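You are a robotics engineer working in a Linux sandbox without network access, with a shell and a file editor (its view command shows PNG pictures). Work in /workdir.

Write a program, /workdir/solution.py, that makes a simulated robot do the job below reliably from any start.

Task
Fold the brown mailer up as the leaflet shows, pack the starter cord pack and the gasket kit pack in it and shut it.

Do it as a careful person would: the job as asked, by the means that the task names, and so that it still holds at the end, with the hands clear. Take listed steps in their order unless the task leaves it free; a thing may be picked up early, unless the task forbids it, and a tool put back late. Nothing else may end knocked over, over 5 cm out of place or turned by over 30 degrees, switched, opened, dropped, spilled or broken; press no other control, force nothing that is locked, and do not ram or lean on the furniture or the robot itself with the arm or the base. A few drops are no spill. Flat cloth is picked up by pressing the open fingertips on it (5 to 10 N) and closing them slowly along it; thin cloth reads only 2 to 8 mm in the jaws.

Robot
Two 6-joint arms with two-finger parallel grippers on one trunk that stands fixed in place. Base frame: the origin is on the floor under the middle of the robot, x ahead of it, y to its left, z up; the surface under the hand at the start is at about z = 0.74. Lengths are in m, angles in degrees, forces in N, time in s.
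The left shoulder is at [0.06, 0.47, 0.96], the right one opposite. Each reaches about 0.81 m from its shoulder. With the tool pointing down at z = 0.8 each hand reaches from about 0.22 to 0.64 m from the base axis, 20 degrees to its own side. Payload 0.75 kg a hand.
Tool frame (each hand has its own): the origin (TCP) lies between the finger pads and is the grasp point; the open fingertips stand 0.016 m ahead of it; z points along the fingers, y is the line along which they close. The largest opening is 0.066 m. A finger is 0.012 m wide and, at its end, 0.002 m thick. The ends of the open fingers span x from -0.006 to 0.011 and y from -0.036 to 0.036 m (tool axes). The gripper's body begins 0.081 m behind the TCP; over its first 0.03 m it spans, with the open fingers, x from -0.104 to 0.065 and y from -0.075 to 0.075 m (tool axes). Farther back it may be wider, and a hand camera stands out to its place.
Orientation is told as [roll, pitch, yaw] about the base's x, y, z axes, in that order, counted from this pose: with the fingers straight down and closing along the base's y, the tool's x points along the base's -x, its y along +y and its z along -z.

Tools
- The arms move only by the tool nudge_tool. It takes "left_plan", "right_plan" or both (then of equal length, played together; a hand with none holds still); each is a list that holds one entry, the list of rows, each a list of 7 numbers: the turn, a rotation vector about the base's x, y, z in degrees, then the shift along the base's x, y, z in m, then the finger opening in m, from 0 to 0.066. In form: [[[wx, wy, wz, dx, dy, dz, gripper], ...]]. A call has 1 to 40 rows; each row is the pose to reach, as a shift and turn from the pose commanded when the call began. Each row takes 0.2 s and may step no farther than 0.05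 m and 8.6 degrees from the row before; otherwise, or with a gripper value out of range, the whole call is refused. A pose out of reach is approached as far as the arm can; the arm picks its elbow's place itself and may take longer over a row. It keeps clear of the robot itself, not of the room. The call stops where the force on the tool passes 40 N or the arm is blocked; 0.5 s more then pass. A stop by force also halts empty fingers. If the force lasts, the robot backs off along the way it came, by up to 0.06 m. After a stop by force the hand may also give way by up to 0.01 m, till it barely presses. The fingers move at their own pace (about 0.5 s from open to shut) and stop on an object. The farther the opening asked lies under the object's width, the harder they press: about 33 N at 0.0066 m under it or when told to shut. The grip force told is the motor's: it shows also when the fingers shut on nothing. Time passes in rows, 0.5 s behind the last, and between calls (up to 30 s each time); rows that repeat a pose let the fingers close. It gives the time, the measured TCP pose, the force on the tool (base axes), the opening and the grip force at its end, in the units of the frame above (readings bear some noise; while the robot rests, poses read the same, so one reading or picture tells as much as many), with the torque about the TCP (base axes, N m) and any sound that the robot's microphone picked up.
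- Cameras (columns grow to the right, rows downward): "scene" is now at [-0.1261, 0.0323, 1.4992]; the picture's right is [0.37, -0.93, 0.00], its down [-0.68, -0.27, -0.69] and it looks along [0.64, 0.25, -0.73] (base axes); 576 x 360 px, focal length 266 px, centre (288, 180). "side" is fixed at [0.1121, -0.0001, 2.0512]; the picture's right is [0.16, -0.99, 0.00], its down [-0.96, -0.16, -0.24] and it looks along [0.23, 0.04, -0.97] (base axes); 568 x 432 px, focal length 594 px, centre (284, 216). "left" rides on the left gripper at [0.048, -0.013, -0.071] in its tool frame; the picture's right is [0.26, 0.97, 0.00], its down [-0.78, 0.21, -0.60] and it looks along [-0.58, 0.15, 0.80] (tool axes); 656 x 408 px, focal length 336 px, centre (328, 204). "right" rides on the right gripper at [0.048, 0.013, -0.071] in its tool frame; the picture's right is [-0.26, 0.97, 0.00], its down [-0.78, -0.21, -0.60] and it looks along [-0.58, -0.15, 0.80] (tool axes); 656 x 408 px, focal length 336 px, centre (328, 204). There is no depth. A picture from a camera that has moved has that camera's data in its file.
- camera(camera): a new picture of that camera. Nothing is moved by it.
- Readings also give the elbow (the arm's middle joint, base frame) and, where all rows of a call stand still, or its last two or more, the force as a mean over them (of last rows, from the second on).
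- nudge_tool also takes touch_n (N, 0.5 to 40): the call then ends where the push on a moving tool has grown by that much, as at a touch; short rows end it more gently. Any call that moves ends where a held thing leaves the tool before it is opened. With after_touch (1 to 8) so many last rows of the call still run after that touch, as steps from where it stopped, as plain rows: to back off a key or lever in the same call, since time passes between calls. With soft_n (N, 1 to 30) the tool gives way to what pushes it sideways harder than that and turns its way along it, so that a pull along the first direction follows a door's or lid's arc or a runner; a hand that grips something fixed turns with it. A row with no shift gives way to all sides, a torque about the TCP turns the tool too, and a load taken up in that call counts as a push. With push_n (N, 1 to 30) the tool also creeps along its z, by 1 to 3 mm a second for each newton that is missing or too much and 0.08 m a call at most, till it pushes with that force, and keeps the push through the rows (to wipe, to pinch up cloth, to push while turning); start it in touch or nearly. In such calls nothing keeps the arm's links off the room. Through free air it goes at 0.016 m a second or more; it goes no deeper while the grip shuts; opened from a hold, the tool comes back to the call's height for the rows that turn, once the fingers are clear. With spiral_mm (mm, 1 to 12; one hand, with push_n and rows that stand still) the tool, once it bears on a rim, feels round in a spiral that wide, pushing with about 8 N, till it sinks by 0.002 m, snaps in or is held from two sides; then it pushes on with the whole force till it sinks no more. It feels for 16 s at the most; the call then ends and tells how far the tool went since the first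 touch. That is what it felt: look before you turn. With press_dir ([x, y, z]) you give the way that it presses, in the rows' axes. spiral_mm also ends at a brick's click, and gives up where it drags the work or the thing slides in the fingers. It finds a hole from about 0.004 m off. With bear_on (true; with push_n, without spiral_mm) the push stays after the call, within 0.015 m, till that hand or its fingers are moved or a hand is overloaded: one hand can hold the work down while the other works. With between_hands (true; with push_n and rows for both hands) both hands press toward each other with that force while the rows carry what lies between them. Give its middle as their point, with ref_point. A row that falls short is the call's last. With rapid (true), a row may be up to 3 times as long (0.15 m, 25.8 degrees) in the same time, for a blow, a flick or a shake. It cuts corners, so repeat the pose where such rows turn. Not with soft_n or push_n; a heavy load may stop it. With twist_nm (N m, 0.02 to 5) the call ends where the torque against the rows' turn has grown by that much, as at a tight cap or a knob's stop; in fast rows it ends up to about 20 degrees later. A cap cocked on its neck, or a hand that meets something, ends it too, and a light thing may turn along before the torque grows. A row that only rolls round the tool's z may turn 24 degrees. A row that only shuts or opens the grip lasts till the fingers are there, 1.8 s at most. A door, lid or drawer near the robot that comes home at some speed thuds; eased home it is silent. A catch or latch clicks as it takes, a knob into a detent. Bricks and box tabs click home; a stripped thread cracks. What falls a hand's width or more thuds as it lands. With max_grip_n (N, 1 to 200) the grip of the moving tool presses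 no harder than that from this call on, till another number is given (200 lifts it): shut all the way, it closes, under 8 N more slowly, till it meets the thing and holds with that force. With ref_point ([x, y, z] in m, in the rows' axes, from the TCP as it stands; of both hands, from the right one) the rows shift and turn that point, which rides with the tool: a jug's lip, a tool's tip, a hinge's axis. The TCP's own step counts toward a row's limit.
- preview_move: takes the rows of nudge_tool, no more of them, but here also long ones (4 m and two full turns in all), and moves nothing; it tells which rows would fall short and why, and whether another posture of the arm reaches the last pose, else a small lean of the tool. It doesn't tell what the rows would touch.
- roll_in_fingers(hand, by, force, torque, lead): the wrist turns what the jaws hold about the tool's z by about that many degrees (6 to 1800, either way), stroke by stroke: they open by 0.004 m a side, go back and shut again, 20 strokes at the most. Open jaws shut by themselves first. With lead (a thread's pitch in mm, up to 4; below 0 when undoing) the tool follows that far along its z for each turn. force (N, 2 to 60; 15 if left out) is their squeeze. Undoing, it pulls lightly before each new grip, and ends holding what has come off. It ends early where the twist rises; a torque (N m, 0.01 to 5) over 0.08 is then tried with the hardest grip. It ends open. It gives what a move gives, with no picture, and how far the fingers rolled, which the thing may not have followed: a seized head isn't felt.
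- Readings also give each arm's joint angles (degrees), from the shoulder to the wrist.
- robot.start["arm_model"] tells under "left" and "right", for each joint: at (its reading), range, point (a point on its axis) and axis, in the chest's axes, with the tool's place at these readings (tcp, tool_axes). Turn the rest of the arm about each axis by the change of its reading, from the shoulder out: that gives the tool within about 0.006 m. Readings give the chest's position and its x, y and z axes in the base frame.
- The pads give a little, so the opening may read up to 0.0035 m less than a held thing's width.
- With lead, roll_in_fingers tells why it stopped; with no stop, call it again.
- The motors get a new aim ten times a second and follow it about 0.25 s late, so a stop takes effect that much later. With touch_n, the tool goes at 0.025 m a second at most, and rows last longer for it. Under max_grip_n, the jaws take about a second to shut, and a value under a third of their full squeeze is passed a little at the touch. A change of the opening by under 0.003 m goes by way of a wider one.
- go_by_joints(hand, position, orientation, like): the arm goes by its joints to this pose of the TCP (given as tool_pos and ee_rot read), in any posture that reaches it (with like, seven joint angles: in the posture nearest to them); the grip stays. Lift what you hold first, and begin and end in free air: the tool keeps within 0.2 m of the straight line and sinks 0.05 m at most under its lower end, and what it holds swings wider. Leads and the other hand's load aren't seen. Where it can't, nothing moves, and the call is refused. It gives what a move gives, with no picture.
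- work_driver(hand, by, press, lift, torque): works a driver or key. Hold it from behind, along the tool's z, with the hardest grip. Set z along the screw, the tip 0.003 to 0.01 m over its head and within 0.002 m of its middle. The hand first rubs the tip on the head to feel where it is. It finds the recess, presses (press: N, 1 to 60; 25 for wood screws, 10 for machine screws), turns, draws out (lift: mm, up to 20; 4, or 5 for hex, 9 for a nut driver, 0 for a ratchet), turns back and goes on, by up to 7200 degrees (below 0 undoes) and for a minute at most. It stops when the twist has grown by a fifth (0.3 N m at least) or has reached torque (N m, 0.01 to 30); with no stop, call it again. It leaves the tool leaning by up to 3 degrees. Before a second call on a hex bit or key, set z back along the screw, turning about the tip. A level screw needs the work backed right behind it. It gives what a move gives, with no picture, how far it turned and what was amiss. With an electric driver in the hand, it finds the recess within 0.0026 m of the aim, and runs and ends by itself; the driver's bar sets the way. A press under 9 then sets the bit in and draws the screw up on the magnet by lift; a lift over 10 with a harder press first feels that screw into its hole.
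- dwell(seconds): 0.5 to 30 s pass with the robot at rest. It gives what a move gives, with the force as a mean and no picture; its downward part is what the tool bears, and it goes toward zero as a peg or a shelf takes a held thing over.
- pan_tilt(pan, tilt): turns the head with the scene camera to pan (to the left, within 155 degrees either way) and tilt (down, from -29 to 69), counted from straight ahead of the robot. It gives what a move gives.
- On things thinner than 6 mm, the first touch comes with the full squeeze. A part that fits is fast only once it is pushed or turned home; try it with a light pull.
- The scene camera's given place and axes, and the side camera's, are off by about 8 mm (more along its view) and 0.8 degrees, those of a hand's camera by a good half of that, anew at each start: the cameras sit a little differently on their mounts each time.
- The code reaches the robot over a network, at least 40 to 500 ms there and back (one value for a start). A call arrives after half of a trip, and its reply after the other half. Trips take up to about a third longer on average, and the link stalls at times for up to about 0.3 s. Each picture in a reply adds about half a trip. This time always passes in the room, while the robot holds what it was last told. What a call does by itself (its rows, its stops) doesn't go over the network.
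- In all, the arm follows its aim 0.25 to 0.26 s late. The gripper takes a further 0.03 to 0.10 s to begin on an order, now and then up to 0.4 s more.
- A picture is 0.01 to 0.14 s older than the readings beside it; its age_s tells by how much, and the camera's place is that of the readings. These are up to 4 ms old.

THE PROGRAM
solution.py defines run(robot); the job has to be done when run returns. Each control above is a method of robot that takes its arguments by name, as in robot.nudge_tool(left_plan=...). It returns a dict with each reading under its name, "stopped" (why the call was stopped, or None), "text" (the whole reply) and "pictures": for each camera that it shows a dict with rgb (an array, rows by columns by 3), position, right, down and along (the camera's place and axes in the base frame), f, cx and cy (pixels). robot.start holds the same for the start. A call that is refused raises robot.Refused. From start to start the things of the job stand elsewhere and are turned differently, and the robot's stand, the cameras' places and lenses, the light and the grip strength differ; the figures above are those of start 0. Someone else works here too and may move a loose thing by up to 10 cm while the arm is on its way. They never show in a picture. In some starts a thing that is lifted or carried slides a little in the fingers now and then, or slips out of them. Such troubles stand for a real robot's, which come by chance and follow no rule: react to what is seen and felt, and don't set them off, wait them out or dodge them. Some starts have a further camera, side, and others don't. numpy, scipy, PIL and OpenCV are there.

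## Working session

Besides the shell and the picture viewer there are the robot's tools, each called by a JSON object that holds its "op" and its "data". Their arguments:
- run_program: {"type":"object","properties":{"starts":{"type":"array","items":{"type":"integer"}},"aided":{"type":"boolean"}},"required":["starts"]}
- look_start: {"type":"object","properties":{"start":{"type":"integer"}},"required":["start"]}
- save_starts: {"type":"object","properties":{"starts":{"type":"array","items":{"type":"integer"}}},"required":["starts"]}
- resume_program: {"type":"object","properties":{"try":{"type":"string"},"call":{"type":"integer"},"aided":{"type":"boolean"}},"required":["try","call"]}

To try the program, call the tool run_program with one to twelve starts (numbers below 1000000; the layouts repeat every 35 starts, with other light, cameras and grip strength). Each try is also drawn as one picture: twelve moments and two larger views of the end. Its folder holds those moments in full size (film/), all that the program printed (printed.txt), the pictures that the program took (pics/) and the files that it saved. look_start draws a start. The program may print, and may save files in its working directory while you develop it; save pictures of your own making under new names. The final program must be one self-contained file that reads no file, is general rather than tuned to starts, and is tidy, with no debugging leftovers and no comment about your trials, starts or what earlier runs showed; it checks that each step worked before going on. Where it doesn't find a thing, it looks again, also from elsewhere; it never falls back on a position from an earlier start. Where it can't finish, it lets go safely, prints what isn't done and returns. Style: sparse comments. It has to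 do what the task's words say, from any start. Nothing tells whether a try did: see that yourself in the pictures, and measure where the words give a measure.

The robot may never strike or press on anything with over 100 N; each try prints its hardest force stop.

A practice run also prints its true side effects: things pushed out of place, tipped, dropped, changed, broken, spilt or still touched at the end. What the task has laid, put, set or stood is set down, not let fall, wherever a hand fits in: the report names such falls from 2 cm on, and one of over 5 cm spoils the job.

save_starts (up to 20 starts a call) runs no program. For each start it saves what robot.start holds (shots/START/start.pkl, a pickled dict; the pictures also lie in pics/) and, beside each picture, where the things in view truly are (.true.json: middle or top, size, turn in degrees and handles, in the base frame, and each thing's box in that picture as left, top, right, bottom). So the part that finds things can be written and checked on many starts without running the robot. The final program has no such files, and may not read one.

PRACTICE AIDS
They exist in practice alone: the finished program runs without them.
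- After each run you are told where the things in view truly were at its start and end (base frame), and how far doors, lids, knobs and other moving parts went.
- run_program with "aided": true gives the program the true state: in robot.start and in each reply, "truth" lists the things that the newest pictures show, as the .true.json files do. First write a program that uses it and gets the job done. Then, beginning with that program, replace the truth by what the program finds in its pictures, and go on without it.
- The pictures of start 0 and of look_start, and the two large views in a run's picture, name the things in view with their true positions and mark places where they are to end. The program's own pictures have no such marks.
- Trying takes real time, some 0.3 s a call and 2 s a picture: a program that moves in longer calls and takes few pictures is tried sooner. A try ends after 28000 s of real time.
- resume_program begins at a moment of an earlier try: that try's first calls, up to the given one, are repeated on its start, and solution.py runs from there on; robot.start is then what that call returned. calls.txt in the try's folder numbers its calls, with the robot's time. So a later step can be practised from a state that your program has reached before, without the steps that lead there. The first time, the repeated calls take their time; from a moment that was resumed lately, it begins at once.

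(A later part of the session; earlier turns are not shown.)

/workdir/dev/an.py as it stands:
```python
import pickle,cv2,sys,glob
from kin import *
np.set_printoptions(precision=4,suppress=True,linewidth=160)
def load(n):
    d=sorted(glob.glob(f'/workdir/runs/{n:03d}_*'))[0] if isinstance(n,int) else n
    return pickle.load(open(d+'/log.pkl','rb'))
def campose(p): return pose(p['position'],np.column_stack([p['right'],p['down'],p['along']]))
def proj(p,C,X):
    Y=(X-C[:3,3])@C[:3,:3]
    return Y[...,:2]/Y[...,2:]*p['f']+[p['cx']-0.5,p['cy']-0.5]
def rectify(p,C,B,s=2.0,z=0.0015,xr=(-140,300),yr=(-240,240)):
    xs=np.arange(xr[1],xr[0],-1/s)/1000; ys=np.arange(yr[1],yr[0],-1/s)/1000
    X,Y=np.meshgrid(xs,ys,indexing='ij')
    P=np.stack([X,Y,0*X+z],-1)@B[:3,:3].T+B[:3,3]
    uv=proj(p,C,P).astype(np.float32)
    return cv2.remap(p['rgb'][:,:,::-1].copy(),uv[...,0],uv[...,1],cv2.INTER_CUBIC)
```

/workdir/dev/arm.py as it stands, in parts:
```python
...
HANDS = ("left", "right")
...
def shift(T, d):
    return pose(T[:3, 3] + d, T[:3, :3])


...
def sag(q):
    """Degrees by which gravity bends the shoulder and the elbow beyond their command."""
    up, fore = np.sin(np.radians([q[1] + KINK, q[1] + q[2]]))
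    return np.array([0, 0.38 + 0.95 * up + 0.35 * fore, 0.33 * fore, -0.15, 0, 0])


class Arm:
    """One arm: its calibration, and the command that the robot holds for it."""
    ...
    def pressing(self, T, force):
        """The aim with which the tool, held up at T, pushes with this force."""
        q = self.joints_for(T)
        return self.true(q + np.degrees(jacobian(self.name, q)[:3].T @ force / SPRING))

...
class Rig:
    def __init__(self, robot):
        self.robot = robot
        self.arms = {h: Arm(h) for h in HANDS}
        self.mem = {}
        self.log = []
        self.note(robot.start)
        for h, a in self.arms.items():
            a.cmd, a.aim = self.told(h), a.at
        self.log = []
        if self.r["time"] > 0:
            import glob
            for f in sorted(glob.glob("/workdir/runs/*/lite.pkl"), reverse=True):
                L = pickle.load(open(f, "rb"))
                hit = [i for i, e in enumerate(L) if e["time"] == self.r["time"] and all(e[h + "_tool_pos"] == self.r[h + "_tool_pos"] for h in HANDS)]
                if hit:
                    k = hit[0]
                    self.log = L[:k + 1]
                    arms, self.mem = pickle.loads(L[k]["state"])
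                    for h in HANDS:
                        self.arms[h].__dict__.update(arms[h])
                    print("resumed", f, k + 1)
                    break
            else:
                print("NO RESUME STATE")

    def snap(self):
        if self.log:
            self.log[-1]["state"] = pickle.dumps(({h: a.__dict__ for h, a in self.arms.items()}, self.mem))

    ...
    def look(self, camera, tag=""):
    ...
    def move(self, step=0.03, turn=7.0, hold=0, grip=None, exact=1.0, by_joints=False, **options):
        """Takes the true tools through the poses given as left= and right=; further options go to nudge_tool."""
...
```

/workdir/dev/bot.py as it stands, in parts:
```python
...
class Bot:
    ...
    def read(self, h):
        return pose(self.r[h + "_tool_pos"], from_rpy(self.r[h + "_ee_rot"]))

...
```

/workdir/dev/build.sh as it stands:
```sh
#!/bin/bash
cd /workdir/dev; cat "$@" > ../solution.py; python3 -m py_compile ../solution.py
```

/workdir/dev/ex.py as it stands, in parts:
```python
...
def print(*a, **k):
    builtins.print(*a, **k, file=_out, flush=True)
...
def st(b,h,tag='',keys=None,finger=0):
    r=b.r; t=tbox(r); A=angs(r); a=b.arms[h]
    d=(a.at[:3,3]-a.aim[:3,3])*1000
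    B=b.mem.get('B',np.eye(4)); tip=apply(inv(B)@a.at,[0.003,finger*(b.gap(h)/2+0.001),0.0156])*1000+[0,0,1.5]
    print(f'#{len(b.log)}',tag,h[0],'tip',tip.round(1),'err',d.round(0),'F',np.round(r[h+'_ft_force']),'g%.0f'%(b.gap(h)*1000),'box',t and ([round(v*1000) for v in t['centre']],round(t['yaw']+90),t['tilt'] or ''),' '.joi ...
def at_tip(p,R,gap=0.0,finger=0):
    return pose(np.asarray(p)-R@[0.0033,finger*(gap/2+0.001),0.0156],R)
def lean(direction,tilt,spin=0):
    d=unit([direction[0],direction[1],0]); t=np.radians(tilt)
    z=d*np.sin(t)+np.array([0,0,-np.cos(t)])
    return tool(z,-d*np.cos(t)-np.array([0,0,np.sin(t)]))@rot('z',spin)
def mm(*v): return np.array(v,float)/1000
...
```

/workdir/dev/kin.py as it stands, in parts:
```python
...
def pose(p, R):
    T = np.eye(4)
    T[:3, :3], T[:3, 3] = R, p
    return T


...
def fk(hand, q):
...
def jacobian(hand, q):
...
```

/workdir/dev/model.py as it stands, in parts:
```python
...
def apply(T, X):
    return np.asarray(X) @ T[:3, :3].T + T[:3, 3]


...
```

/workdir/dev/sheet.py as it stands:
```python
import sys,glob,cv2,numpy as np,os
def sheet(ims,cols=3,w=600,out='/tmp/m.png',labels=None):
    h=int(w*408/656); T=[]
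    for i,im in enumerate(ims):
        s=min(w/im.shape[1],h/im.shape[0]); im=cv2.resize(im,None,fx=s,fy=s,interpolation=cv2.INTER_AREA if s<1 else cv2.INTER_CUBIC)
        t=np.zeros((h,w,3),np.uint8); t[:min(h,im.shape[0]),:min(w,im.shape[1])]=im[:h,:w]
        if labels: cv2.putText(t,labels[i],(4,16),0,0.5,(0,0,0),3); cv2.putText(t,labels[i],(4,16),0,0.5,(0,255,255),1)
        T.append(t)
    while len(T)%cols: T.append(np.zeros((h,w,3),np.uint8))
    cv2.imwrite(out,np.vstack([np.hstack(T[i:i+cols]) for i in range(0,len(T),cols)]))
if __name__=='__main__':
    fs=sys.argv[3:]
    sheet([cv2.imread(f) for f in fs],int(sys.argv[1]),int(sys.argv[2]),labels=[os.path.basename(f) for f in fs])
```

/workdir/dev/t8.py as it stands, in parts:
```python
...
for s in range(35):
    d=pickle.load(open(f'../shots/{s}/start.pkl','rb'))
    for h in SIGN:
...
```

```bash
cd /workdir/runs/011_start4 && cat out.txt; tail -3 printed.txt; cd /workdir/dev; python3 - <<'E' | sed 's/  */ /g'
from an import *
for f in ('model.py','see.py','arm.py'): exec(open(f).read())
L=pickle.load(open('../runs/011_start4/lite.pkl','rb'))
R=pickle.loads(L[-1]['state'])[1]['raw']
for tag,q,qc,F,M in R:
    J=jacobian('right',q); T=fk('right',q)[0]
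    Jw=J.copy(); Jw[:3]+=np.cross(J[3:].T,-0.2*T[:3,2]).T
    if tag=='air': print(tag,round(qc[1],2),round(q[1],2),(J.T@np.r_[F,M])[1].round(1),(Jw.T@np.r_[F,0,0,0])[1].round(1))
    else: print(tag,'dq',(q-qc-sag(q)).round(2),'tau',(J.T@np.r_[F,M]).round(1),'W',(Jw.T@np.r_[F,0,0,0])[:3].round(1),'F',F.round(0))
E
```

```text
#4 above r tip [  16.7 -277.8   39.7] err [ 1. -0. -0.] F [3. 2. 4.] g0 box ([304, -21, 741], 2, '')  
#20 10mm r tip [  16.4 -277.3   10.3] err [0. 0. 0.] F [-4. -1.  4.] g0 box ([304, -21, 741], 2, '')  
#21 0mm r tip [  15.7 -278.4    0.1] err [-0. -1.  0.] F [-8. -3.  7.] g0 box ([304, -21, 741], 2, '')  
#22 press5 r tip [  16.1 -278.2   -0.1] err [2. 1. 2.] F [ 1.  1. 10.] g0 box ([304, -21, 741], 2, '')  
#23 press10 r tip [  16.1 -278.3   -0.1] err [4. 3. 5.] F [ 2.  3. 13.] g0 box ([304, -21, 741], 2, '')  
#24 press15 r tip [  16.1 -278.1   -0.2] err [6. 4. 7.] F [ 2.  3. 18.] g0 box ([304, -21, 741], 2, '')  
#50 above r tip [33.7  7.4 12.6] err [-2. -3.  1.] F [ -7. -11.   3.] g0 box ([304, -21, 741], 2, '')  
#51 hold r tip [33.5  6.8  2.2] err [ 9. 12. 22.] F [ 6.  8. 16.] g0 box ([303, -23, 741], 2, '')  
#53 above l tip [ 82.1 150.7   8.6] err [-0.  1.  1.] F [-8.  6.  5.] g66 box ([303, -23, 741], 2, '')  
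#54 slid l tip [ 85.2 146.1   1. ] err [4. 3. 4.] F [-7.  6.  3.] g66 box ([303, -23, 741], 2, '')  
#55 pushed l tip [ 80.9 138.9   2.4] err [3. 4. 0.] F [-2.  7. -5.] g66 box ([303, -23, 741], 2, '')  
#56 arc5 l tip [ 81.1 138.5   5.7] err [ 3.  5. -4.] F [-3.  6. -7.] g66 box ([303, -23, 741], 2, '') bearL=4 
#57 arc10 l tip [ 81.4 137.    9.8] err [ 4.  4. -4.] F [ 4.  3. -8.] g66 box ([303, -24, 741], 2, '') bearL=9 
#58 arc20 l tip [ 81.  134.5  19.8] err [ 3.  4. -3.] F [-0.  4. -6.] g66 box ([302, -24, 741], 2, '') bearL=20 
#59 arc30 l tip [ 79.1 128.1  29.5] err [ 1.  1. -1.] F [-1.  0. -6.] g66 box ([302, -24, 741], 2, '') bearL=7 
#60 off l tip [ 81.9 160.   24.7] err [-0. -0. -0.] F [ 7. -5. -8.] g66 box ([302, -24, 741], 2, '') bearL=7 
#61 under l tip [ 82.4 127.5   3.2] err [ 0.  2. -1.] F [-8.  5.  4.] g66 box ([302, -24, 741], 2, '') bearL=13 
#62 fold45 l tip [ 80.5 119.3  20.8] err [-1.  1. -5.] F [-2.  2. -7.] g66 box ([302, -24, 741], 2, '') bearL=36 
#63 back l tip [ 80.7 127.4   6. ] err [-2. -0. -2.] F [ 2. -2.  3.] g66 box ([302, -24, 741], 2, '') bearL=16 
#64 fold70 l tip [ 82.1 107.8  31.7] err [-0.  3. -3.] F [-2.  3. -6.] g66 box ([302, -24, 741], 2, '') bearL=57 
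#65 back l tip [ 81.5 128.9   4.3] err [-1.  1. -0.] F [ 1. -1.  3.] g66 box ([302, -24, 741], 2, '') bearL=26 
#66 fold90 l tip [83.5 92.6 37.1] err [ 1.  0. -1.] F [-8.  8.  4.] g66 box ([302, -24, 741], 2, '') bearL=81 
#67 back l tip [ 81.2 127.6   4.4] err [-1. -0. -0.] F [ 2. -3.  3.] g66 box ([302, -24, 741], 2, '') bearL=40 
#68 fold110 l tip [83.3 80.8 36.2] err [ 1.  2. -0.] F [-8.  8.  4.] g66 box ([302, -24, 741], 2, '') bearL=99 
#69 back l tip [ 81.9 128.1   4.7] err [-0.  0.  0.] F [ 3. -3.  2.] g66 box ([302, -24, 741], 2, '') bearL=50 
#70 fold140 l tip [83.  64.1 28.3] err [1. 2. 2.] F [-6.  7.  6.] g66 box ([302, -25, 741], 2, '') bearL=129 
#71 back l tip [ 81.5 128.8   4. ] err [-1.  1. -1.] F [ 1. -1.  4.] g66 box ([302, -25, 741], 2, '') bearL=67 
#74  l tip [ 80.2 106.   25.8] err [-2.  2. -3.] F [-2.  0.  3.] g66 box ([302, -25, 741], 2, '') bearL=67 
air 12.39 12.51 -1.6 -1.1
air 11.99 12.49 -0.3 -0.2
air 11.59 12.51 -0.6 0.3
air 11.19 12.48 -0.1 1.1
air 10.79 12.45 0.5 1.7
air 10.39 12.09 0.8 1.9
air 9.99 11.53 0.7 1.8
air 9.59 11.05 0.3 1.7
air 9.99 11.02 0.5 1.3
air 10.39 10.98 0.0 0.2
air 10.79 11.05 -1.0 -0.8
air 11.19 11.59 -0.9 -1.0
air 11.59 11.74 -1.1 -0.9
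air 11.99 12.09 -0.8 -0.8
air 12.39 12.54 -1.6 -1.2
j0 dq [-0.1 -2.18 -0.89 0.53 0.28 0.7 ] tau [-0.2 -7.2 -5.6 0.9 0.2 0.1] W [ 0.1 -5.4 -3.8] F [ 5. 2. 19.]
j0 dq [-0.43 -2.17 -0.89 0.53 0.28 0.72] tau [-0.2 -6.6 -4.8 0.9 0.1 0.2] W [ 0.3 -5.1 -3.2] F [ 4. 2. 18.]
j0 dq [ 0.22 -2.18 -0.87 0.54 0.31 0.89] tau [ 0.9 -5.8 -5. 1. 0.4 0.2] W [ 1.3 -3.9 -3.2] F [ 4. 6. 14.]
j0 dq [ 0.6 -2.19 -0.91 0.17 0.29 1.28] tau [ 1.9 -5.7 -5.8 1.1 0.5 0.1] W [ 2.2 -3.5 -3.6] F [ 5. 10. 12.]
j0 dq [ 0.72 -2.17 -0.89 0.32 0.52 1.07] tau [ 2.3 -5.4 -5. 1.3 1. 0.2] W [ 2.6 -3.5 -3.1] F [ 3. 11. 12.]
j0 dq [ 0. -2.17 -0.84 0.71 0.51 0.45] tau [ 0.6 -6.1 -4.9 0.8 0.5 0. ] W [ 0.7 -4.5 -3.3] F [ 4. 4. 16.]
j2 dq [ 0.03 -2.2 -1.11 0.91 0.39 0.24] tau [ 0.5 -6.3 -6.4 1.1 -0. 0.1] W [ 1. -3.9 -4.1] F [ 7. 7. 14.]
j2 dq [ 0.16 -2.22 -1.49 0.37 0.27 1.29] tau [ 0.8 -7.1 -8.4 1.4 -0.1 0.1] W [ 1.4 -4. -5.3] F [11. 9. 13.]
j2 dq [ 0.18 -2.25 -0.76 0.38 0.24 1.08] tau [ 0.7 -4.9 -3.8 0.9 0.6 0.2] W [ 1. -3.6 -2.5] F [ 2. 5. 13.]
j2 dq [ 0.28 -2.28 -0.57 -0.99 0.32 2.24] tau [ 1.7 -4.2 -1.9 0.7 1.1 0.2] W [ 1.7 -3.5 -1.3] F [-3. 6. 13.]
j2 dq [ 0.17 -2.22 -0.2 -0.35 0.41 1.1 ] tau [ 1. -5. -1.1 0.4 1.3 0.1] W [ 0.8 -4.9 -1.1] F [-4. 1. 18.]
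j2 dq [ 0.09 -2.23 -0.81 0.11 0.42 0.88] tau [ 0.9 -5.5 -4.5 0.8 0.6 0.1] W [ 1.1 -4. -3.1] F [ 4. 5. 14.]
j3 dq [ 0.09 -2.24 -0.77 -0.26 0.36 1.16] tau [ 0.8 -5.7 -4.6 0.9 0.5 0.1] W [ 1.1 -4.1 -3. ] F [ 3. 5. 15.]
j3 dq [-0.11 -2.23 -0.56 0.89 0.36 -0.67] tau [ 0.3 -5.8 -3.3 0.4 0.8 -0.1] W [ 0.2 -4.9 -2.4] F [ 1. 1. 18.]
j3 dq [ 0.09 -2.23 -0.75 0.62 0.33 0.35] tau [ 0.8 -6.1 -3.1 0.6 1.2 0. ] W [ 0.6 -5.5 -2.4] F [-0. 2. 20.]
j3 dq [ 0.04 -2.22 -0.73 1.13 0.36 0.2 ] tau [ 0.8 -6.2 -3.9 1. 0.7 0.3] W [ 1.1 -4.9 -2.6] F [ 1. 5. 18.]
j3 dq [ 0.08 -2.22 -0.73 1.7 0.3 0.04] tau [ 0.3 -7.3 -4.3 1. 1.1 0.3] W [ 0.5 -6.2 -3.2] F [ 2. 3. 22.]
j3 dq [ 0.09 -2.25 -0.71 0.68 0.3 0.07] tau [ 0.4 -7. -4.2 0.7 0.7 0. ] W [ 0.5 -5.7 -3. ] F [ 1. 2. 21.]
j4 dq [-0.06 -2.22 -0.77 0.33 0.09 0.47] tau [ 0.9 -5.3 -4.3 0.8 0.2 0. ] W [ 1.1 -3.7 -2.7] F [ 3. 5. 13.]
j4 dq [-0.09 -2.21 -0.73 0.7 -0.39 0.08] tau [-0.2 -5.5 -3.9 0.6 -0. 0.1] W [ 0.2 -4.2 -2.6] F [ 3. 2. 15.]
j4 dq [-0.12 -2.19 -0.68 1.23 0.53 -0.5 ] tau [-0.4 -7.2 -3.7 0.5 0.7 0. ] W [-0.4 -6.3 -2.9] F [ 1. -1. 23.]
j4 dq [ 0.05 -2.25 -0.67 0.77 0.81 0.16] tau [ 0.9 -6.7 -2.9 0.8 1.5 0.2] W [ 0.8 -6.1 -2.3] F [-2. 2. 22.]
j4 dq [ 0.2 -2.29 -0.62 0.71 1.05 0.28] tau [ 0.6 -7.7 -2.9 0.5 1.8 0. ] W [ 0.3 -7.4 -2.6] F [-2. 0. 27.]
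j4 dq [ 0.22 -2.33 -0.64 0.25 0.12 1.09] tau [ 0.4 -6.2 -3.3 0.7 0.8 0.2] W [ 0.5 -5.3 -2.4] F [-0. 2. 19.]
```

```bash
cd /workdir/dev
cat > e7.py <<'E'
def go(b,robot):
    B=b.mem['B']=shift(b.mem['B'],[-0.002,-0.003,0])
    L,Rr=b.arms['left'],b.arms['right']
    P=lambda x,y,z: apply(B,mm(x,y,z-1.5))
    R=lean(B[:3,:3]@[0,-1,0],40)
    T=lambda y,z,f=(0,0,0): L.pressing(at_tip(P(88,y,z),R),np.array(f))
    c,s=lambda a:np.cos(np.radians(a)),lambda a:np.sin(np.radians(a))
    arc=lambda a,r=38,o=4: T(90+r*c(a)+o*s(a),1.5+r*s(a)-o*c(a))
    b.move(left=T(150,20),grip={'left':0},hold=3)
    for A in (150,165,178):
        b.move(left=[arc(a) for a in list(np.arange(30,A,8))+[A]],step=0.01); st(b,'left',f'fold{A}')
        if A==178:
            b.move(left=L.pressing(arc(A),[0,0,-8])); st(b,'left',f'press')
            b.look('left')
        b.move(left=[arc(a) for a in np.arange(A,29,-10)],step=0.01); st(b,'left',f'back')
    b.move(left=[T(130,70),T(70,70),T(70,35)])
    R=lean(B[:3,:3]@[0,-1,0],10)
    for A in (60,40,20,0):
        b.move(left=[arc(a,45,-3) for a in np.arange(120,A-1,-10)],step=0.01); st(b,'left',f'rev{A}')
        b.move(left=[arc(a,45,-3) for a in np.arange(A,121,10)],step=0.01); st(b,'left',f'back')
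E
./build.sh kin.py model.py see.py arm.py ex.py e7.py
```

```text
(no output)
```

{"op": "resume_program", "data": {"try": "011_start4", "call": 71, "aided": true}}

```text
start 4: the program crashed; ended at 121 s after 0 calls; force stops 0; side effects: mailer is still touched; picture: runs/012_start4/film.png
truly, at the start (base frame, m): brown mailer middle [0.304, -0.021, 0.741], turned -88.0 degrees; starter cord pack middle [0.364, 0.355, 0.749], turned -8.0 degrees; brown mailer inside top [0.308, -0.021, 0.743], turned -88.0 degrees; gasket kit pack middle [0.498, -0.245, 0.749], turned 27.0 degrees; brown mailer left back ear middle [0.386, 0.097, 0.741], turned to 0.0 degrees (shut 90.0, open 0.0); brown mailer left inner wall middle [0.296, 0.173, 0.741], turned to 0.0 degrees (shut 90.0, open 0.0); brown mailer left wall top middle [0.297, 0.139, 0.741], turned to 0.0 degrees (shut 90.0, open 0.0); brown mailer left outer wall middle [0.299, 0.104, 0.741], turned to -0.0 degrees (shut 90.0, open 0.0); brown mailer left lid wing middle [0.474, 0.091, 0.741], turned to 0.0 degrees (shut 90.0, open 0.0); brown mailer right outer wall middle [0.309, -0.146, 0.741], turned to -0.0 degrees (shut 90.0, open 0.0); brown mailer right front ear middle [0.222, -0.14, 0.741], turned to -0.0 degrees (shut 90.0, open 0.0); brown mailer left front ear middle [0.213, 0.09, 0.741], turned to -0.0 degrees (shut 90.0, open 0.0); brown mailer front wall middle [0.217, -0.025, 0.741], turned to 0.0 degrees (shut 90.0, open 0.0); brown mailer back wall middle [0.392, -0.017, 0.741], turned to -0.0 degrees (shut 90.0, open 0.0); brown mailer right wall top middle [0.311, -0.181, 0.741], turned to 0.0 degrees (shut 90.0, open 0.0); brown mailer right back ear middle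 [0.396, -0.132, 0.741], turned to 0.0 degrees (shut 90.0, open 0.0)
truly, at the end (base frame, m): brown mailer middle [0.303, -0.024, 0.741], turned -88.0 degrees; starter cord pack middle [0.364, 0.355, 0.749], turned -8.0 degrees; brown mailer inside top [0.307, -0.024, 0.743], turned -88.0 degrees; gasket kit pack middle [0.498, -0.245, 0.749], turned 27.0 degrees; brown mailer left back ear middle [0.386, 0.079, 0.764], turned to 66.4 degrees (shut 90.0, open 0.0); brown mailer back wall middle [0.391, -0.021, 0.741], turned to 0.0 degrees (shut 90.0, open 0.0); brown mailer left outer wall middle [0.298, 0.101, 0.741], turned to 0.0 degrees (shut 90.0, open 0.0); brown mailer left lid wing middle [0.474, 0.087, 0.741], turned to 0.0 degrees (shut 90.0, open 0.0); brown mailer left wall top middle [0.297, 0.135, 0.742], turned to -0.0 degrees (shut 90.0, open 0.0); brown mailer left inner wall middle [0.296, 0.17, 0.742], turned to -0.0 degrees (shut 90.0, open 0.0); brown mailer front wall middle [0.215, -0.027, 0.741], turned to -0.0 degrees (shut 90.0, open 0.0); brown mailer right back ear middle [0.393, -0.136, 0.742], turned to 0.0 degrees (shut 90.0, open 0.0); brown mailer right outer wall middle [0.307, -0.149, 0.741], turned to 0.0 degrees (shut 90.0, open 0.0); brown mailer lid middle [0.477, -0.018, 0.742], turned to -0.0 degrees (shut 90.0, open 0.0); brown mailer right wall top middle [0.308, -0.184, 0.742], turned to -0.0 degrees (shut 90.0, open 0.0); brown mailer left front ear middle [0.212, 0.088, 0.741], turned to 0.0 degrees (shut 90.0, open 0.0)
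truly, parts that move: brown mailer left back ear turns from 90 (shut) to 0 (open) degrees: 0 at the start, 0 to 129.6 on the way, 66.4 at the end; brown mailer left inner wall turns from 90 (shut) to 0 (open) degrees: 0 at the start, 0 to 0 on the way, -0 at the end; brown mailer left wall top turns from 90 (shut) to 0 (open) degrees: 0 at the start, 0 to 0 on the way, -0 at the end; brown mailer left outer wall turns from 90 (shut) to 0 (open) degrees: -0 at the start, -0 to -0 on the way, 0 at the end; brown mailer left lid wing turns from 90 (shut) to 0 (open) degrees: 0 at the start, 0 to 0 on the way, 0 at the end; brown mailer right outer wall turns from 90 (shut) to 0 (open) degrees: -0 at the start, -0 to -0 on the way, 0 at the end; brown mailer right front ear turns from 90 (shut) to 0 (open) degrees: -0 at the start, -0 to -0 on the way, 0 at the end; brown mailer left front ear turns from 90 (shut) to 0 (open) degrees: -0 at the start, -0 to -0 on the way, 0 at the end
Traceback (most recent call last):
  File "solution.py", line 530, in run
    try: go(b,robot)
         ~~^^^^^^^^^
  File "solution.py", line 533, in go
    B=b.mem['B']=shift(b.mem['B'],[-0.002,-0.003,0])
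                       ~~~~~^^^^^
KeyError: 'B'
```

```bash
cd /workdir/runs/012_start4 && cat out.txt; tail -3 printed.txt
```

```text
NO RESUME STATE
    B=b.mem['B']=shift(b.mem['B'],[-0.002,-0.003,0])
                       ~~~~~^^^^^
KeyError: 'B'
```

```bash
cd /workdir/dev && python3 - <<'E'
s=open('arm.py').read()
i=s.index('            import glob'); j=s.index('    def snap(self):')
s=s[:i]+'''            import glob
            n, k = map(int, open("/workdir/dev/resume.txt").read().split()[:2])
            L = [pickle.load(open(f, "rb"))[:k] for f in glob.glob(f"/workdir/runs/{n:03d}_*/lite.pkl")]
            self.log = L[0]
            arms, self.mem = pickle.loads(self.log[-1]["state"])
            for h in HANDS:
                self.arms[h].__dict__.update(arms[h], q=self.arms[h].q)
            print("resumed", n, k, self.r["time"], self.log[-1]["time"])

'''+s[j:]
open('arm.py','w').write(s)
E
echo 11 71 > resume.txt; ./build.sh kin.py model.py see.py arm.py ex.py e7.py
```

```text
(no output)
```

{"op": "resume_program", "data": {"try": "011_start4", "call": 71, "aided": true}}

```text
start 4: the program ran to its end; ended at 175 s after 18 calls; force stops 1, the hardest at 40 N; side effects: mailer is still touched; mailer left back ear is still touched; picture: runs/013_start4/film.png
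truly, at the start (base frame, m): brown mailer middle [0.304, -0.021, 0.741], turned -88.0 degrees; starter cord pack middle [0.364, 0.355, 0.749], turned -8.0 degrees; brown mailer inside top [0.308, -0.021, 0.743], turned -88.0 degrees; gasket kit pack middle [0.498, -0.245, 0.749], turned 27.0 degrees; brown mailer left back ear middle [0.386, 0.097, 0.741], turned to 0.0 degrees (shut 90.0, open 0.0); brown mailer left inner wall middle [0.296, 0.173, 0.741], turned to 0.0 degrees (shut 90.0, open 0.0); brown mailer left wall top middle [0.297, 0.139, 0.741], turned to 0.0 degrees (shut 90.0, open 0.0); brown mailer left outer wall middle [0.299, 0.104, 0.741], turned to -0.0 degrees (shut 90.0, open 0.0); brown mailer left lid wing middle [0.474, 0.091, 0.741], turned to 0.0 degrees (shut 90.0, open 0.0); brown mailer right outer wall middle [0.309, -0.146, 0.741], turned to -0.0 degrees (shut 90.0, open 0.0); brown mailer right front ear middle [0.222, -0.14, 0.741], turned to -0.0 degrees (shut 90.0, open 0.0); brown mailer left front ear middle [0.213, 0.09, 0.741], turned to -0.0 degrees (shut 90.0, open 0.0); brown mailer front wall middle [0.217, -0.025, 0.741], turned to 0.0 degrees (shut 90.0, open 0.0); brown mailer back wall middle [0.392, -0.017, 0.741], turned to -0.0 degrees (shut 90.0, open 0.0); brown mailer right wall top middle [0.311, -0.181, 0.741], turned to 0.0 degrees (shut 90.0, open 0.0); brown mailer right back ear middle [0.396, -0.132, 0.741], turned to 0.0 degrees (shut 90.0, open 0.0)
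truly, at the end (base frame, m): brown mailer middle [0.31, -0.054, 0.745], turned -87.0 degrees; starter cord pack middle [0.364, 0.355, 0.749], turned -8.0 degrees; brown mailer inside top [0.314, -0.054, 0.746], turned -87.0 degrees; gasket kit pack middle [0.497, -0.251, 0.749], turned 20.0 degrees; brown mailer left back ear middle [0.392, 0.044, 0.772], turned to 78.1 degrees (shut 90.0, open 0.0); brown mailer back wall middle [0.399, -0.05, 0.745], turned to -0.2 degrees (shut 90.0, open 0.0); brown mailer left lid wing middle [0.479, 0.06, 0.748], turned to 0.7 degrees (shut 90.0, open 0.0); brown mailer left outer wall middle [0.304, 0.07, 0.748], turned to -0.3 degrees (shut 90.0, open 0.0); brown mailer left wall top middle [0.302, 0.105, 0.749], turned to 0.0 degrees (shut 90.0, open 0.0); brown mailer front wall middle [0.223, -0.059, 0.745], turned to 0.7 degrees (shut 90.0, open 0.0); brown mailer left inner wall middle [0.3, 0.139, 0.75], turned to 0.0 degrees (shut 90.0, open 0.0); brown mailer lid middle [0.485, -0.045, 0.744], turned to -0.2 degrees (shut 90.0, open 0.0); brown mailer right back ear middle [0.403, -0.165, 0.742], turned to 1.4 degrees (shut 90.0, open 0.0); brown mailer left front ear middle [0.218, 0.056, 0.748], turned to 0.0 degrees (shut 90.0, open 0.0); brown mailer right outer wall middle [0.317, -0.179, 0.742], turned to 1.7 degrees (shut 90.0, open 0.0); brown mailer right front ear middle [0.23, -0.174, 0.742], turned to 1.5 degrees (shut 90.0, open 0.0)
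truly, parts that move: brown mailer left back ear turns from 90 (shut) to 0 (open) degrees: 0 at the start, 0 to 85.7 on the way, 78.1 at the end; brown mailer left inner wall turns from 90 (shut) to 0 (open) degrees: 0 at the start, 0 to 0 on the way, 0 at the end; brown mailer left wall top turns from 90 (shut) to 0 (open) degrees: 0 at the start, -0.1 to 0 on the way, 0 at the end; brown mailer left outer wall turns from 90 (shut) to 0 (open) degrees: -0 at the start, -0.4 to 0.5 on the way, -0.3 at the end; brown mailer left lid wing turns from 90 (shut) to 0 (open) degrees: 0 at the start, 0 to 0.7 on the way, 0.7 at the end; brown mailer right outer wall turns from 90 (shut) to 0 (open) degrees: -0 at the start, -0 to 2 on the way, 1.7 at the end; brown mailer right front ear turns from 90 (shut) to 0 (open) degrees: -0 at the start, -0 to 1.6 on the way, 1.5 at the end; brown mailer left front ear turns from 90 (shut) to 0 (open) degrees: -0 at the start, -0 to -0 on the way, 0 at the end
```

```bash
cd /workdir/runs/013_start4 && cat out.txt; tail -3 printed.txt
```

```text
resumed 11 71 120.9 124.0
STOP stopped in row 16 (left hand): the force on the tool passed its limit at 40 N (the readings are from after the
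#73 fold150 l tip [101.   89.2  39.5] err [0. 0. 0.] F [2. 2. 7.] g11 box ([311, -14, 742], -3, '') bearL=86 
#74 back l tip [ 90.1 119.9  30.5] err [ 2. -5. 13.] F [ 2. -4.  5.] g2 box ([317, -22, 741], 6, '') back=1 bearL=48 bearR=1 fearR=1 
#75 fold165 l tip [91.4 50.9 30.3] err [ 3. -3. 15.] F [-8.  9.  9.] g2 box ([319, -90, 742], 5, '') bearL=48 bearR=1 fearR=1 
#76 back l tip [ 90.1 119.6  31.2] err [ 2. -3. 11.] F [ 2. -4.  6.] g2 box ([318, -23, 741], 6, '') back=2 bearL=48 bearR=1 fearR=1 
#77 fold178 l tip [96.3 45.8 29.2] err [ 8. -6. 22.] F [-7. 10. 14.] g2 box ([325, -97, 742], 6, '') bearL=46 bearR=1 front=1 
#78 press l tip [96.5 49.6 24.2] err [11. -9. 30.] F [ 3.  1. 15.] g4 box ([324, -97, 742], 5, '') bearL=38 bearR=1 fearR=1 front=1 
#80 back l tip [ 89.3 119.   31.7] err [ 1. -3. 10.] F [ 2. -2.  4.] g2 box ([317, -22, 742], 6, '') back=1 bearL=49 bearR=1 fearR=1 front=1 
#82 rev60 l tip [ 90.8 107.5  47.8] err [ 2. -2.  6.] F [ 10. -10.  -5.] g2 box ([312, -14, 745], 4, 2) bearL=78 bearR=1 fearR=1 front=1 outerR=1 
#83 back l tip [90.8 63.  48.3] err [ 2. -2.  9.] F [-10.  12.   2.] g2 box ([313, -58, 745], 4, 2) back=1 bearL=77 bearR=1 fearR=2 front=1 outerR=2 
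#84 rev40 l tip [ 89.1 118.3  41.4] err [ 1. -4.  9.] F [ 10. -10.  -3.] g2 box ([310, -4, 741], 4, '') back=1 bearL=79 bearR=1 fearR=1 front=1 
#85 back l tip [91.4 62.3 47.9] err [ 3. -2.  9.] F [-10.  12.   1.] g2 box ([314, -58, 745], 4, 2) back=1 bearL=78 bearR=1 fearR=2 front=1 outerR=2 
#86 rev20 l tip [ 91.8 119.8  40.7] err [  3. -11.  21.] F [ 3. -6. 18.] g2 box ([311, -4, 742], 4, '') bearL=76 bearR=1 fearR=1 front=1 
#87 back l tip [91.4 64.5 48. ] err [ 3. -0.  9.] F [-11.  12.   1.] g2 box ([312, -55, 745], 3, 2) bearL=78 bearR=1 fearR=2 front=1 outerR=2 
#88 rev0 l tip [ 90.6 119.5  38.8] err [  2. -14.  34.] F [-5. -2. 31.] g2 box ([310, -5, 742], 4, '') bearL=75 bearR=1 fearR=1 front=1 
#89 back l tip [91.  65.5 46.1] err [2. 1. 7.] F [-10.  14.   1.] g2 box ([311, -54, 745], 3, 2) bearL=78 bearR=1 fearR=2 outerR=2 
```

```bash
cd /workdir/dev && sed -i "s/    b.move(left=T(150,20),grip={'left':0},hold=3)/    b.move(left=[L.aim,shift(L.aim,[0,0.07,0.01])]); b.move(left=L.aim,grip={'left':0},hold=3); b.move(left=T(150,20))/" e7.py && ./build.sh kin.py model.py see.py arm.py ex.py e7.py
```

```text
(no output)
```

{"op": "resume_program", "data": {"try": "011_start4", "call": 71, "aided": true}}

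```text
start 4: the program ran to its end; ended at 177 s after 20 calls; force stops 0; side effects: mailer is still touched; picture: runs/014_start4/film.png
truly, at the start (base frame, m): brown mailer middle [0.304, -0.021, 0.741], turned -88.0 degrees; starter cord pack middle [0.364, 0.355, 0.749], turned -8.0 degrees; brown mailer inside top [0.308, -0.021, 0.743], turned -88.0 degrees; gasket kit pack middle [0.498, -0.245, 0.749], turned 27.0 degrees; brown mailer left back ear middle [0.386, 0.097, 0.741], turned to 0.0 degrees (shut 90.0, open 0.0); brown mailer left inner wall middle [0.296, 0.173, 0.741], turned to 0.0 degrees (shut 90.0, open 0.0); brown mailer left wall top middle [0.297, 0.139, 0.741], turned to 0.0 degrees (shut 90.0, open 0.0); brown mailer left outer wall middle [0.299, 0.104, 0.741], turned to -0.0 degrees (shut 90.0, open 0.0); brown mailer left lid wing middle [0.474, 0.091, 0.741], turned to 0.0 degrees (shut 90.0, open 0.0); brown mailer right outer wall middle [0.309, -0.146, 0.741], turned to -0.0 degrees (shut 90.0, open 0.0); brown mailer right front ear middle [0.222, -0.14, 0.741], turned to -0.0 degrees (shut 90.0, open 0.0); brown mailer left front ear middle [0.213, 0.09, 0.741], turned to -0.0 degrees (shut 90.0, open 0.0); brown mailer front wall middle [0.217, -0.025, 0.741], turned to 0.0 degrees (shut 90.0, open 0.0); brown mailer back wall middle [0.392, -0.017, 0.741], turned to -0.0 degrees (shut 90.0, open 0.0); brown mailer right wall top middle [0.311, -0.181, 0.741], turned to 0.0 degrees (shut 90.0, open 0.0); brown mailer right back ear middle [0.396, -0.132, 0.741], turned to 0.0 degrees (shut 90.0, open 0.0)
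truly, at the end (base frame, m): brown mailer middle [0.303, -0.025, 0.741], turned -88.0 degrees; starter cord pack middle [0.364, 0.355, 0.749], turned -8.0 degrees; brown mailer inside top [0.307, -0.025, 0.743], turned -88.0 degrees; gasket kit pack middle [0.498, -0.245, 0.749], turned 27.0 degrees; brown mailer back wall middle [0.391, -0.022, 0.741], turned to 0.0 degrees (shut 90.0, open 0.0); brown mailer left back ear middle [0.385, 0.089, 0.755], turned to 31.8 degrees (shut 90.0, open 0.0); brown mailer left lid wing middle [0.474, 0.087, 0.742], turned to 0.1 degrees (shut 90.0, open 0.0); brown mailer left outer wall middle [0.298, 0.1, 0.742], turned to 0.0 degrees (shut 90.0, open 0.0); brown mailer lid middle [0.477, -0.019, 0.742], turned to 0.0 degrees (shut 90.0, open 0.0); brown mailer front wall middle [0.215, -0.028, 0.741], turned to -0.0 degrees (shut 90.0, open 0.0); brown mailer right back ear middle [0.393, -0.137, 0.742], turned to 0.0 degrees (shut 90.0, open 0.0); brown mailer right outer wall middle [0.307, -0.15, 0.742], turned to 0.0 degrees (shut 90.0, open 0.0); brown mailer left wall top middle [0.297, 0.135, 0.742], turned to -0.0 degrees (shut 90.0, open 0.0); brown mailer left inner wall middle [0.296, 0.169, 0.742], turned to -0.0 degrees (shut 90.0, open 0.0); brown mailer right wall top middle [0.308, -0.184, 0.742], turned to -0.0 degrees (shut 90.0, open 0.0); brown mailer left front ear middle [0.212, 0.087, 0.742], turned to 0.0 degrees (shut 90.0, open 0.0)
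truly, parts that move: brown mailer left back ear turns from 90 (shut) to 0 (open) degrees: 0 at the start, 0 to 172 on the way, 31.8 at the end; brown mailer left inner wall turns from 90 (shut) to 0 (open) degrees: 0 at the start, 0 to 0 on the way, -0 at the end; brown mailer left wall top turns from 90 (shut) to 0 (open) degrees: 0 at the start, 0 to 0 on the way, -0 at the end; brown mailer left outer wall turns from 90 (shut) to 0 (open) degrees: -0 at the start, -0 to -0 on the way, 0 at the end; brown mailer left lid wing turns from 90 (shut) to 0 (open) degrees: 0 at the start, 0 to 0.1 on the way, 0.1 at the end; brown mailer right outer wall turns from 90 (shut) to 0 (open) degrees: -0 at the start, -0 to -0 on the way, 0 at the end; brown mailer right front ear turns from 90 (shut) to 0 (open) degrees: -0 at the start, -0 to -0 on the way, -0 at the end; brown mailer left front ear turns from 90 (shut) to 0 (open) degrees: -0 at the start, -0 to -0 on the way, 0 at the end
```

```bash
cd /workdir/runs/014_start4 && cat out.txt; tail -3 printed.txt
```

```text
resumed 11 71 120.9 124.0
#75 fold150 l tip [88.4 59.4 25.7] err [0. 0. 2.] F [-7.  8.  5.] g0 box ([303, -24, 741], 2, '') bearL=141 
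#76 back l tip [ 87.7 124.4  16.6] err [-1. -1. -0.] F [ 2. -1.  4.] g0 box ([303, -24, 741], 2, '') bearL=74 
#77 fold165 l tip [89.9 53.5 16.2] err [ 2. -1.  1.] F [-7.  8.  6.] g0 box ([303, -24, 741], 2, '') bearL=159 
#78 back l tip [ 89.6 124.   20.2] err [1. 1. 0.] F [ 2. -2.  4.] g0 box ([303, -25, 741], 2, '') bearL=83 
#79 fold178 l tip [89.  51.9  8.3] err [ 1. -0.  1.] F [-8.  8.  6.] g0 box ([303, -25, 741], 2, '') bearL=172 
#80 press l tip [89.4 51.6  7.8] err [ 5. -7. 14.] F [ 7. -5. 11.] g0 box ([303, -25, 741], 2, '') bearL=172 
#82 back l tip [ 87.3 122.5  23.3] err [-1. -0.  2.] F [ 3. -2.  4.] g0 box ([303, -25, 741], 2, '') bearL=97 
#84 rev60 l tip [ 86.6 108.9  40.5] err [-2. -1. -2.] F [ 11. -10.  -5.] g0 box ([303, -25, 741], 2, '') bearL=57 
#85 back l tip [87.8 64.1 39.5] err [-0. -1.  1.] F [-11.  12.   2.] g0 box ([303, -25, 741], 2, '') bearL=77 
#86 rev40 l tip [ 88.7 122.4  32.2] err [ 0. -0. -1.] F [ 10. -11.  -4.] g0 box ([303, -25, 741], 2, '') bearL=38 
#87 back l tip [88.9 64.9 39.7] err [1. 0. 1.] F [-11.  12.   2.] g0 box ([303, -25, 741], 2, '') bearL=69 
#88 rev20 l tip [ 86.8 131.3  20.2] err [-1.  0.  0.] F [ 3. -3.  4.] g0 box ([303, -25, 741], 2, '') bearL=20 
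#89 back l tip [88.  65.6 38.8] err [-0.  1. -0.] F [-10.  12.   2.] g0 box ([303, -25, 741], 2, '') bearL=51 
#90 rev0 l tip [ 87.9 135.    4.6] err [-0.  0.  0.] F [ 2. -3.  4.] g0 box ([303, -25, 741], 2, '') bearL=2 
#91 back l tip [86.9 63.9 39.2] err [-1. -1.  0.] F [-10.  12.   2.] g0 box ([303, -25, 741], 2, '') bearL=32 
```

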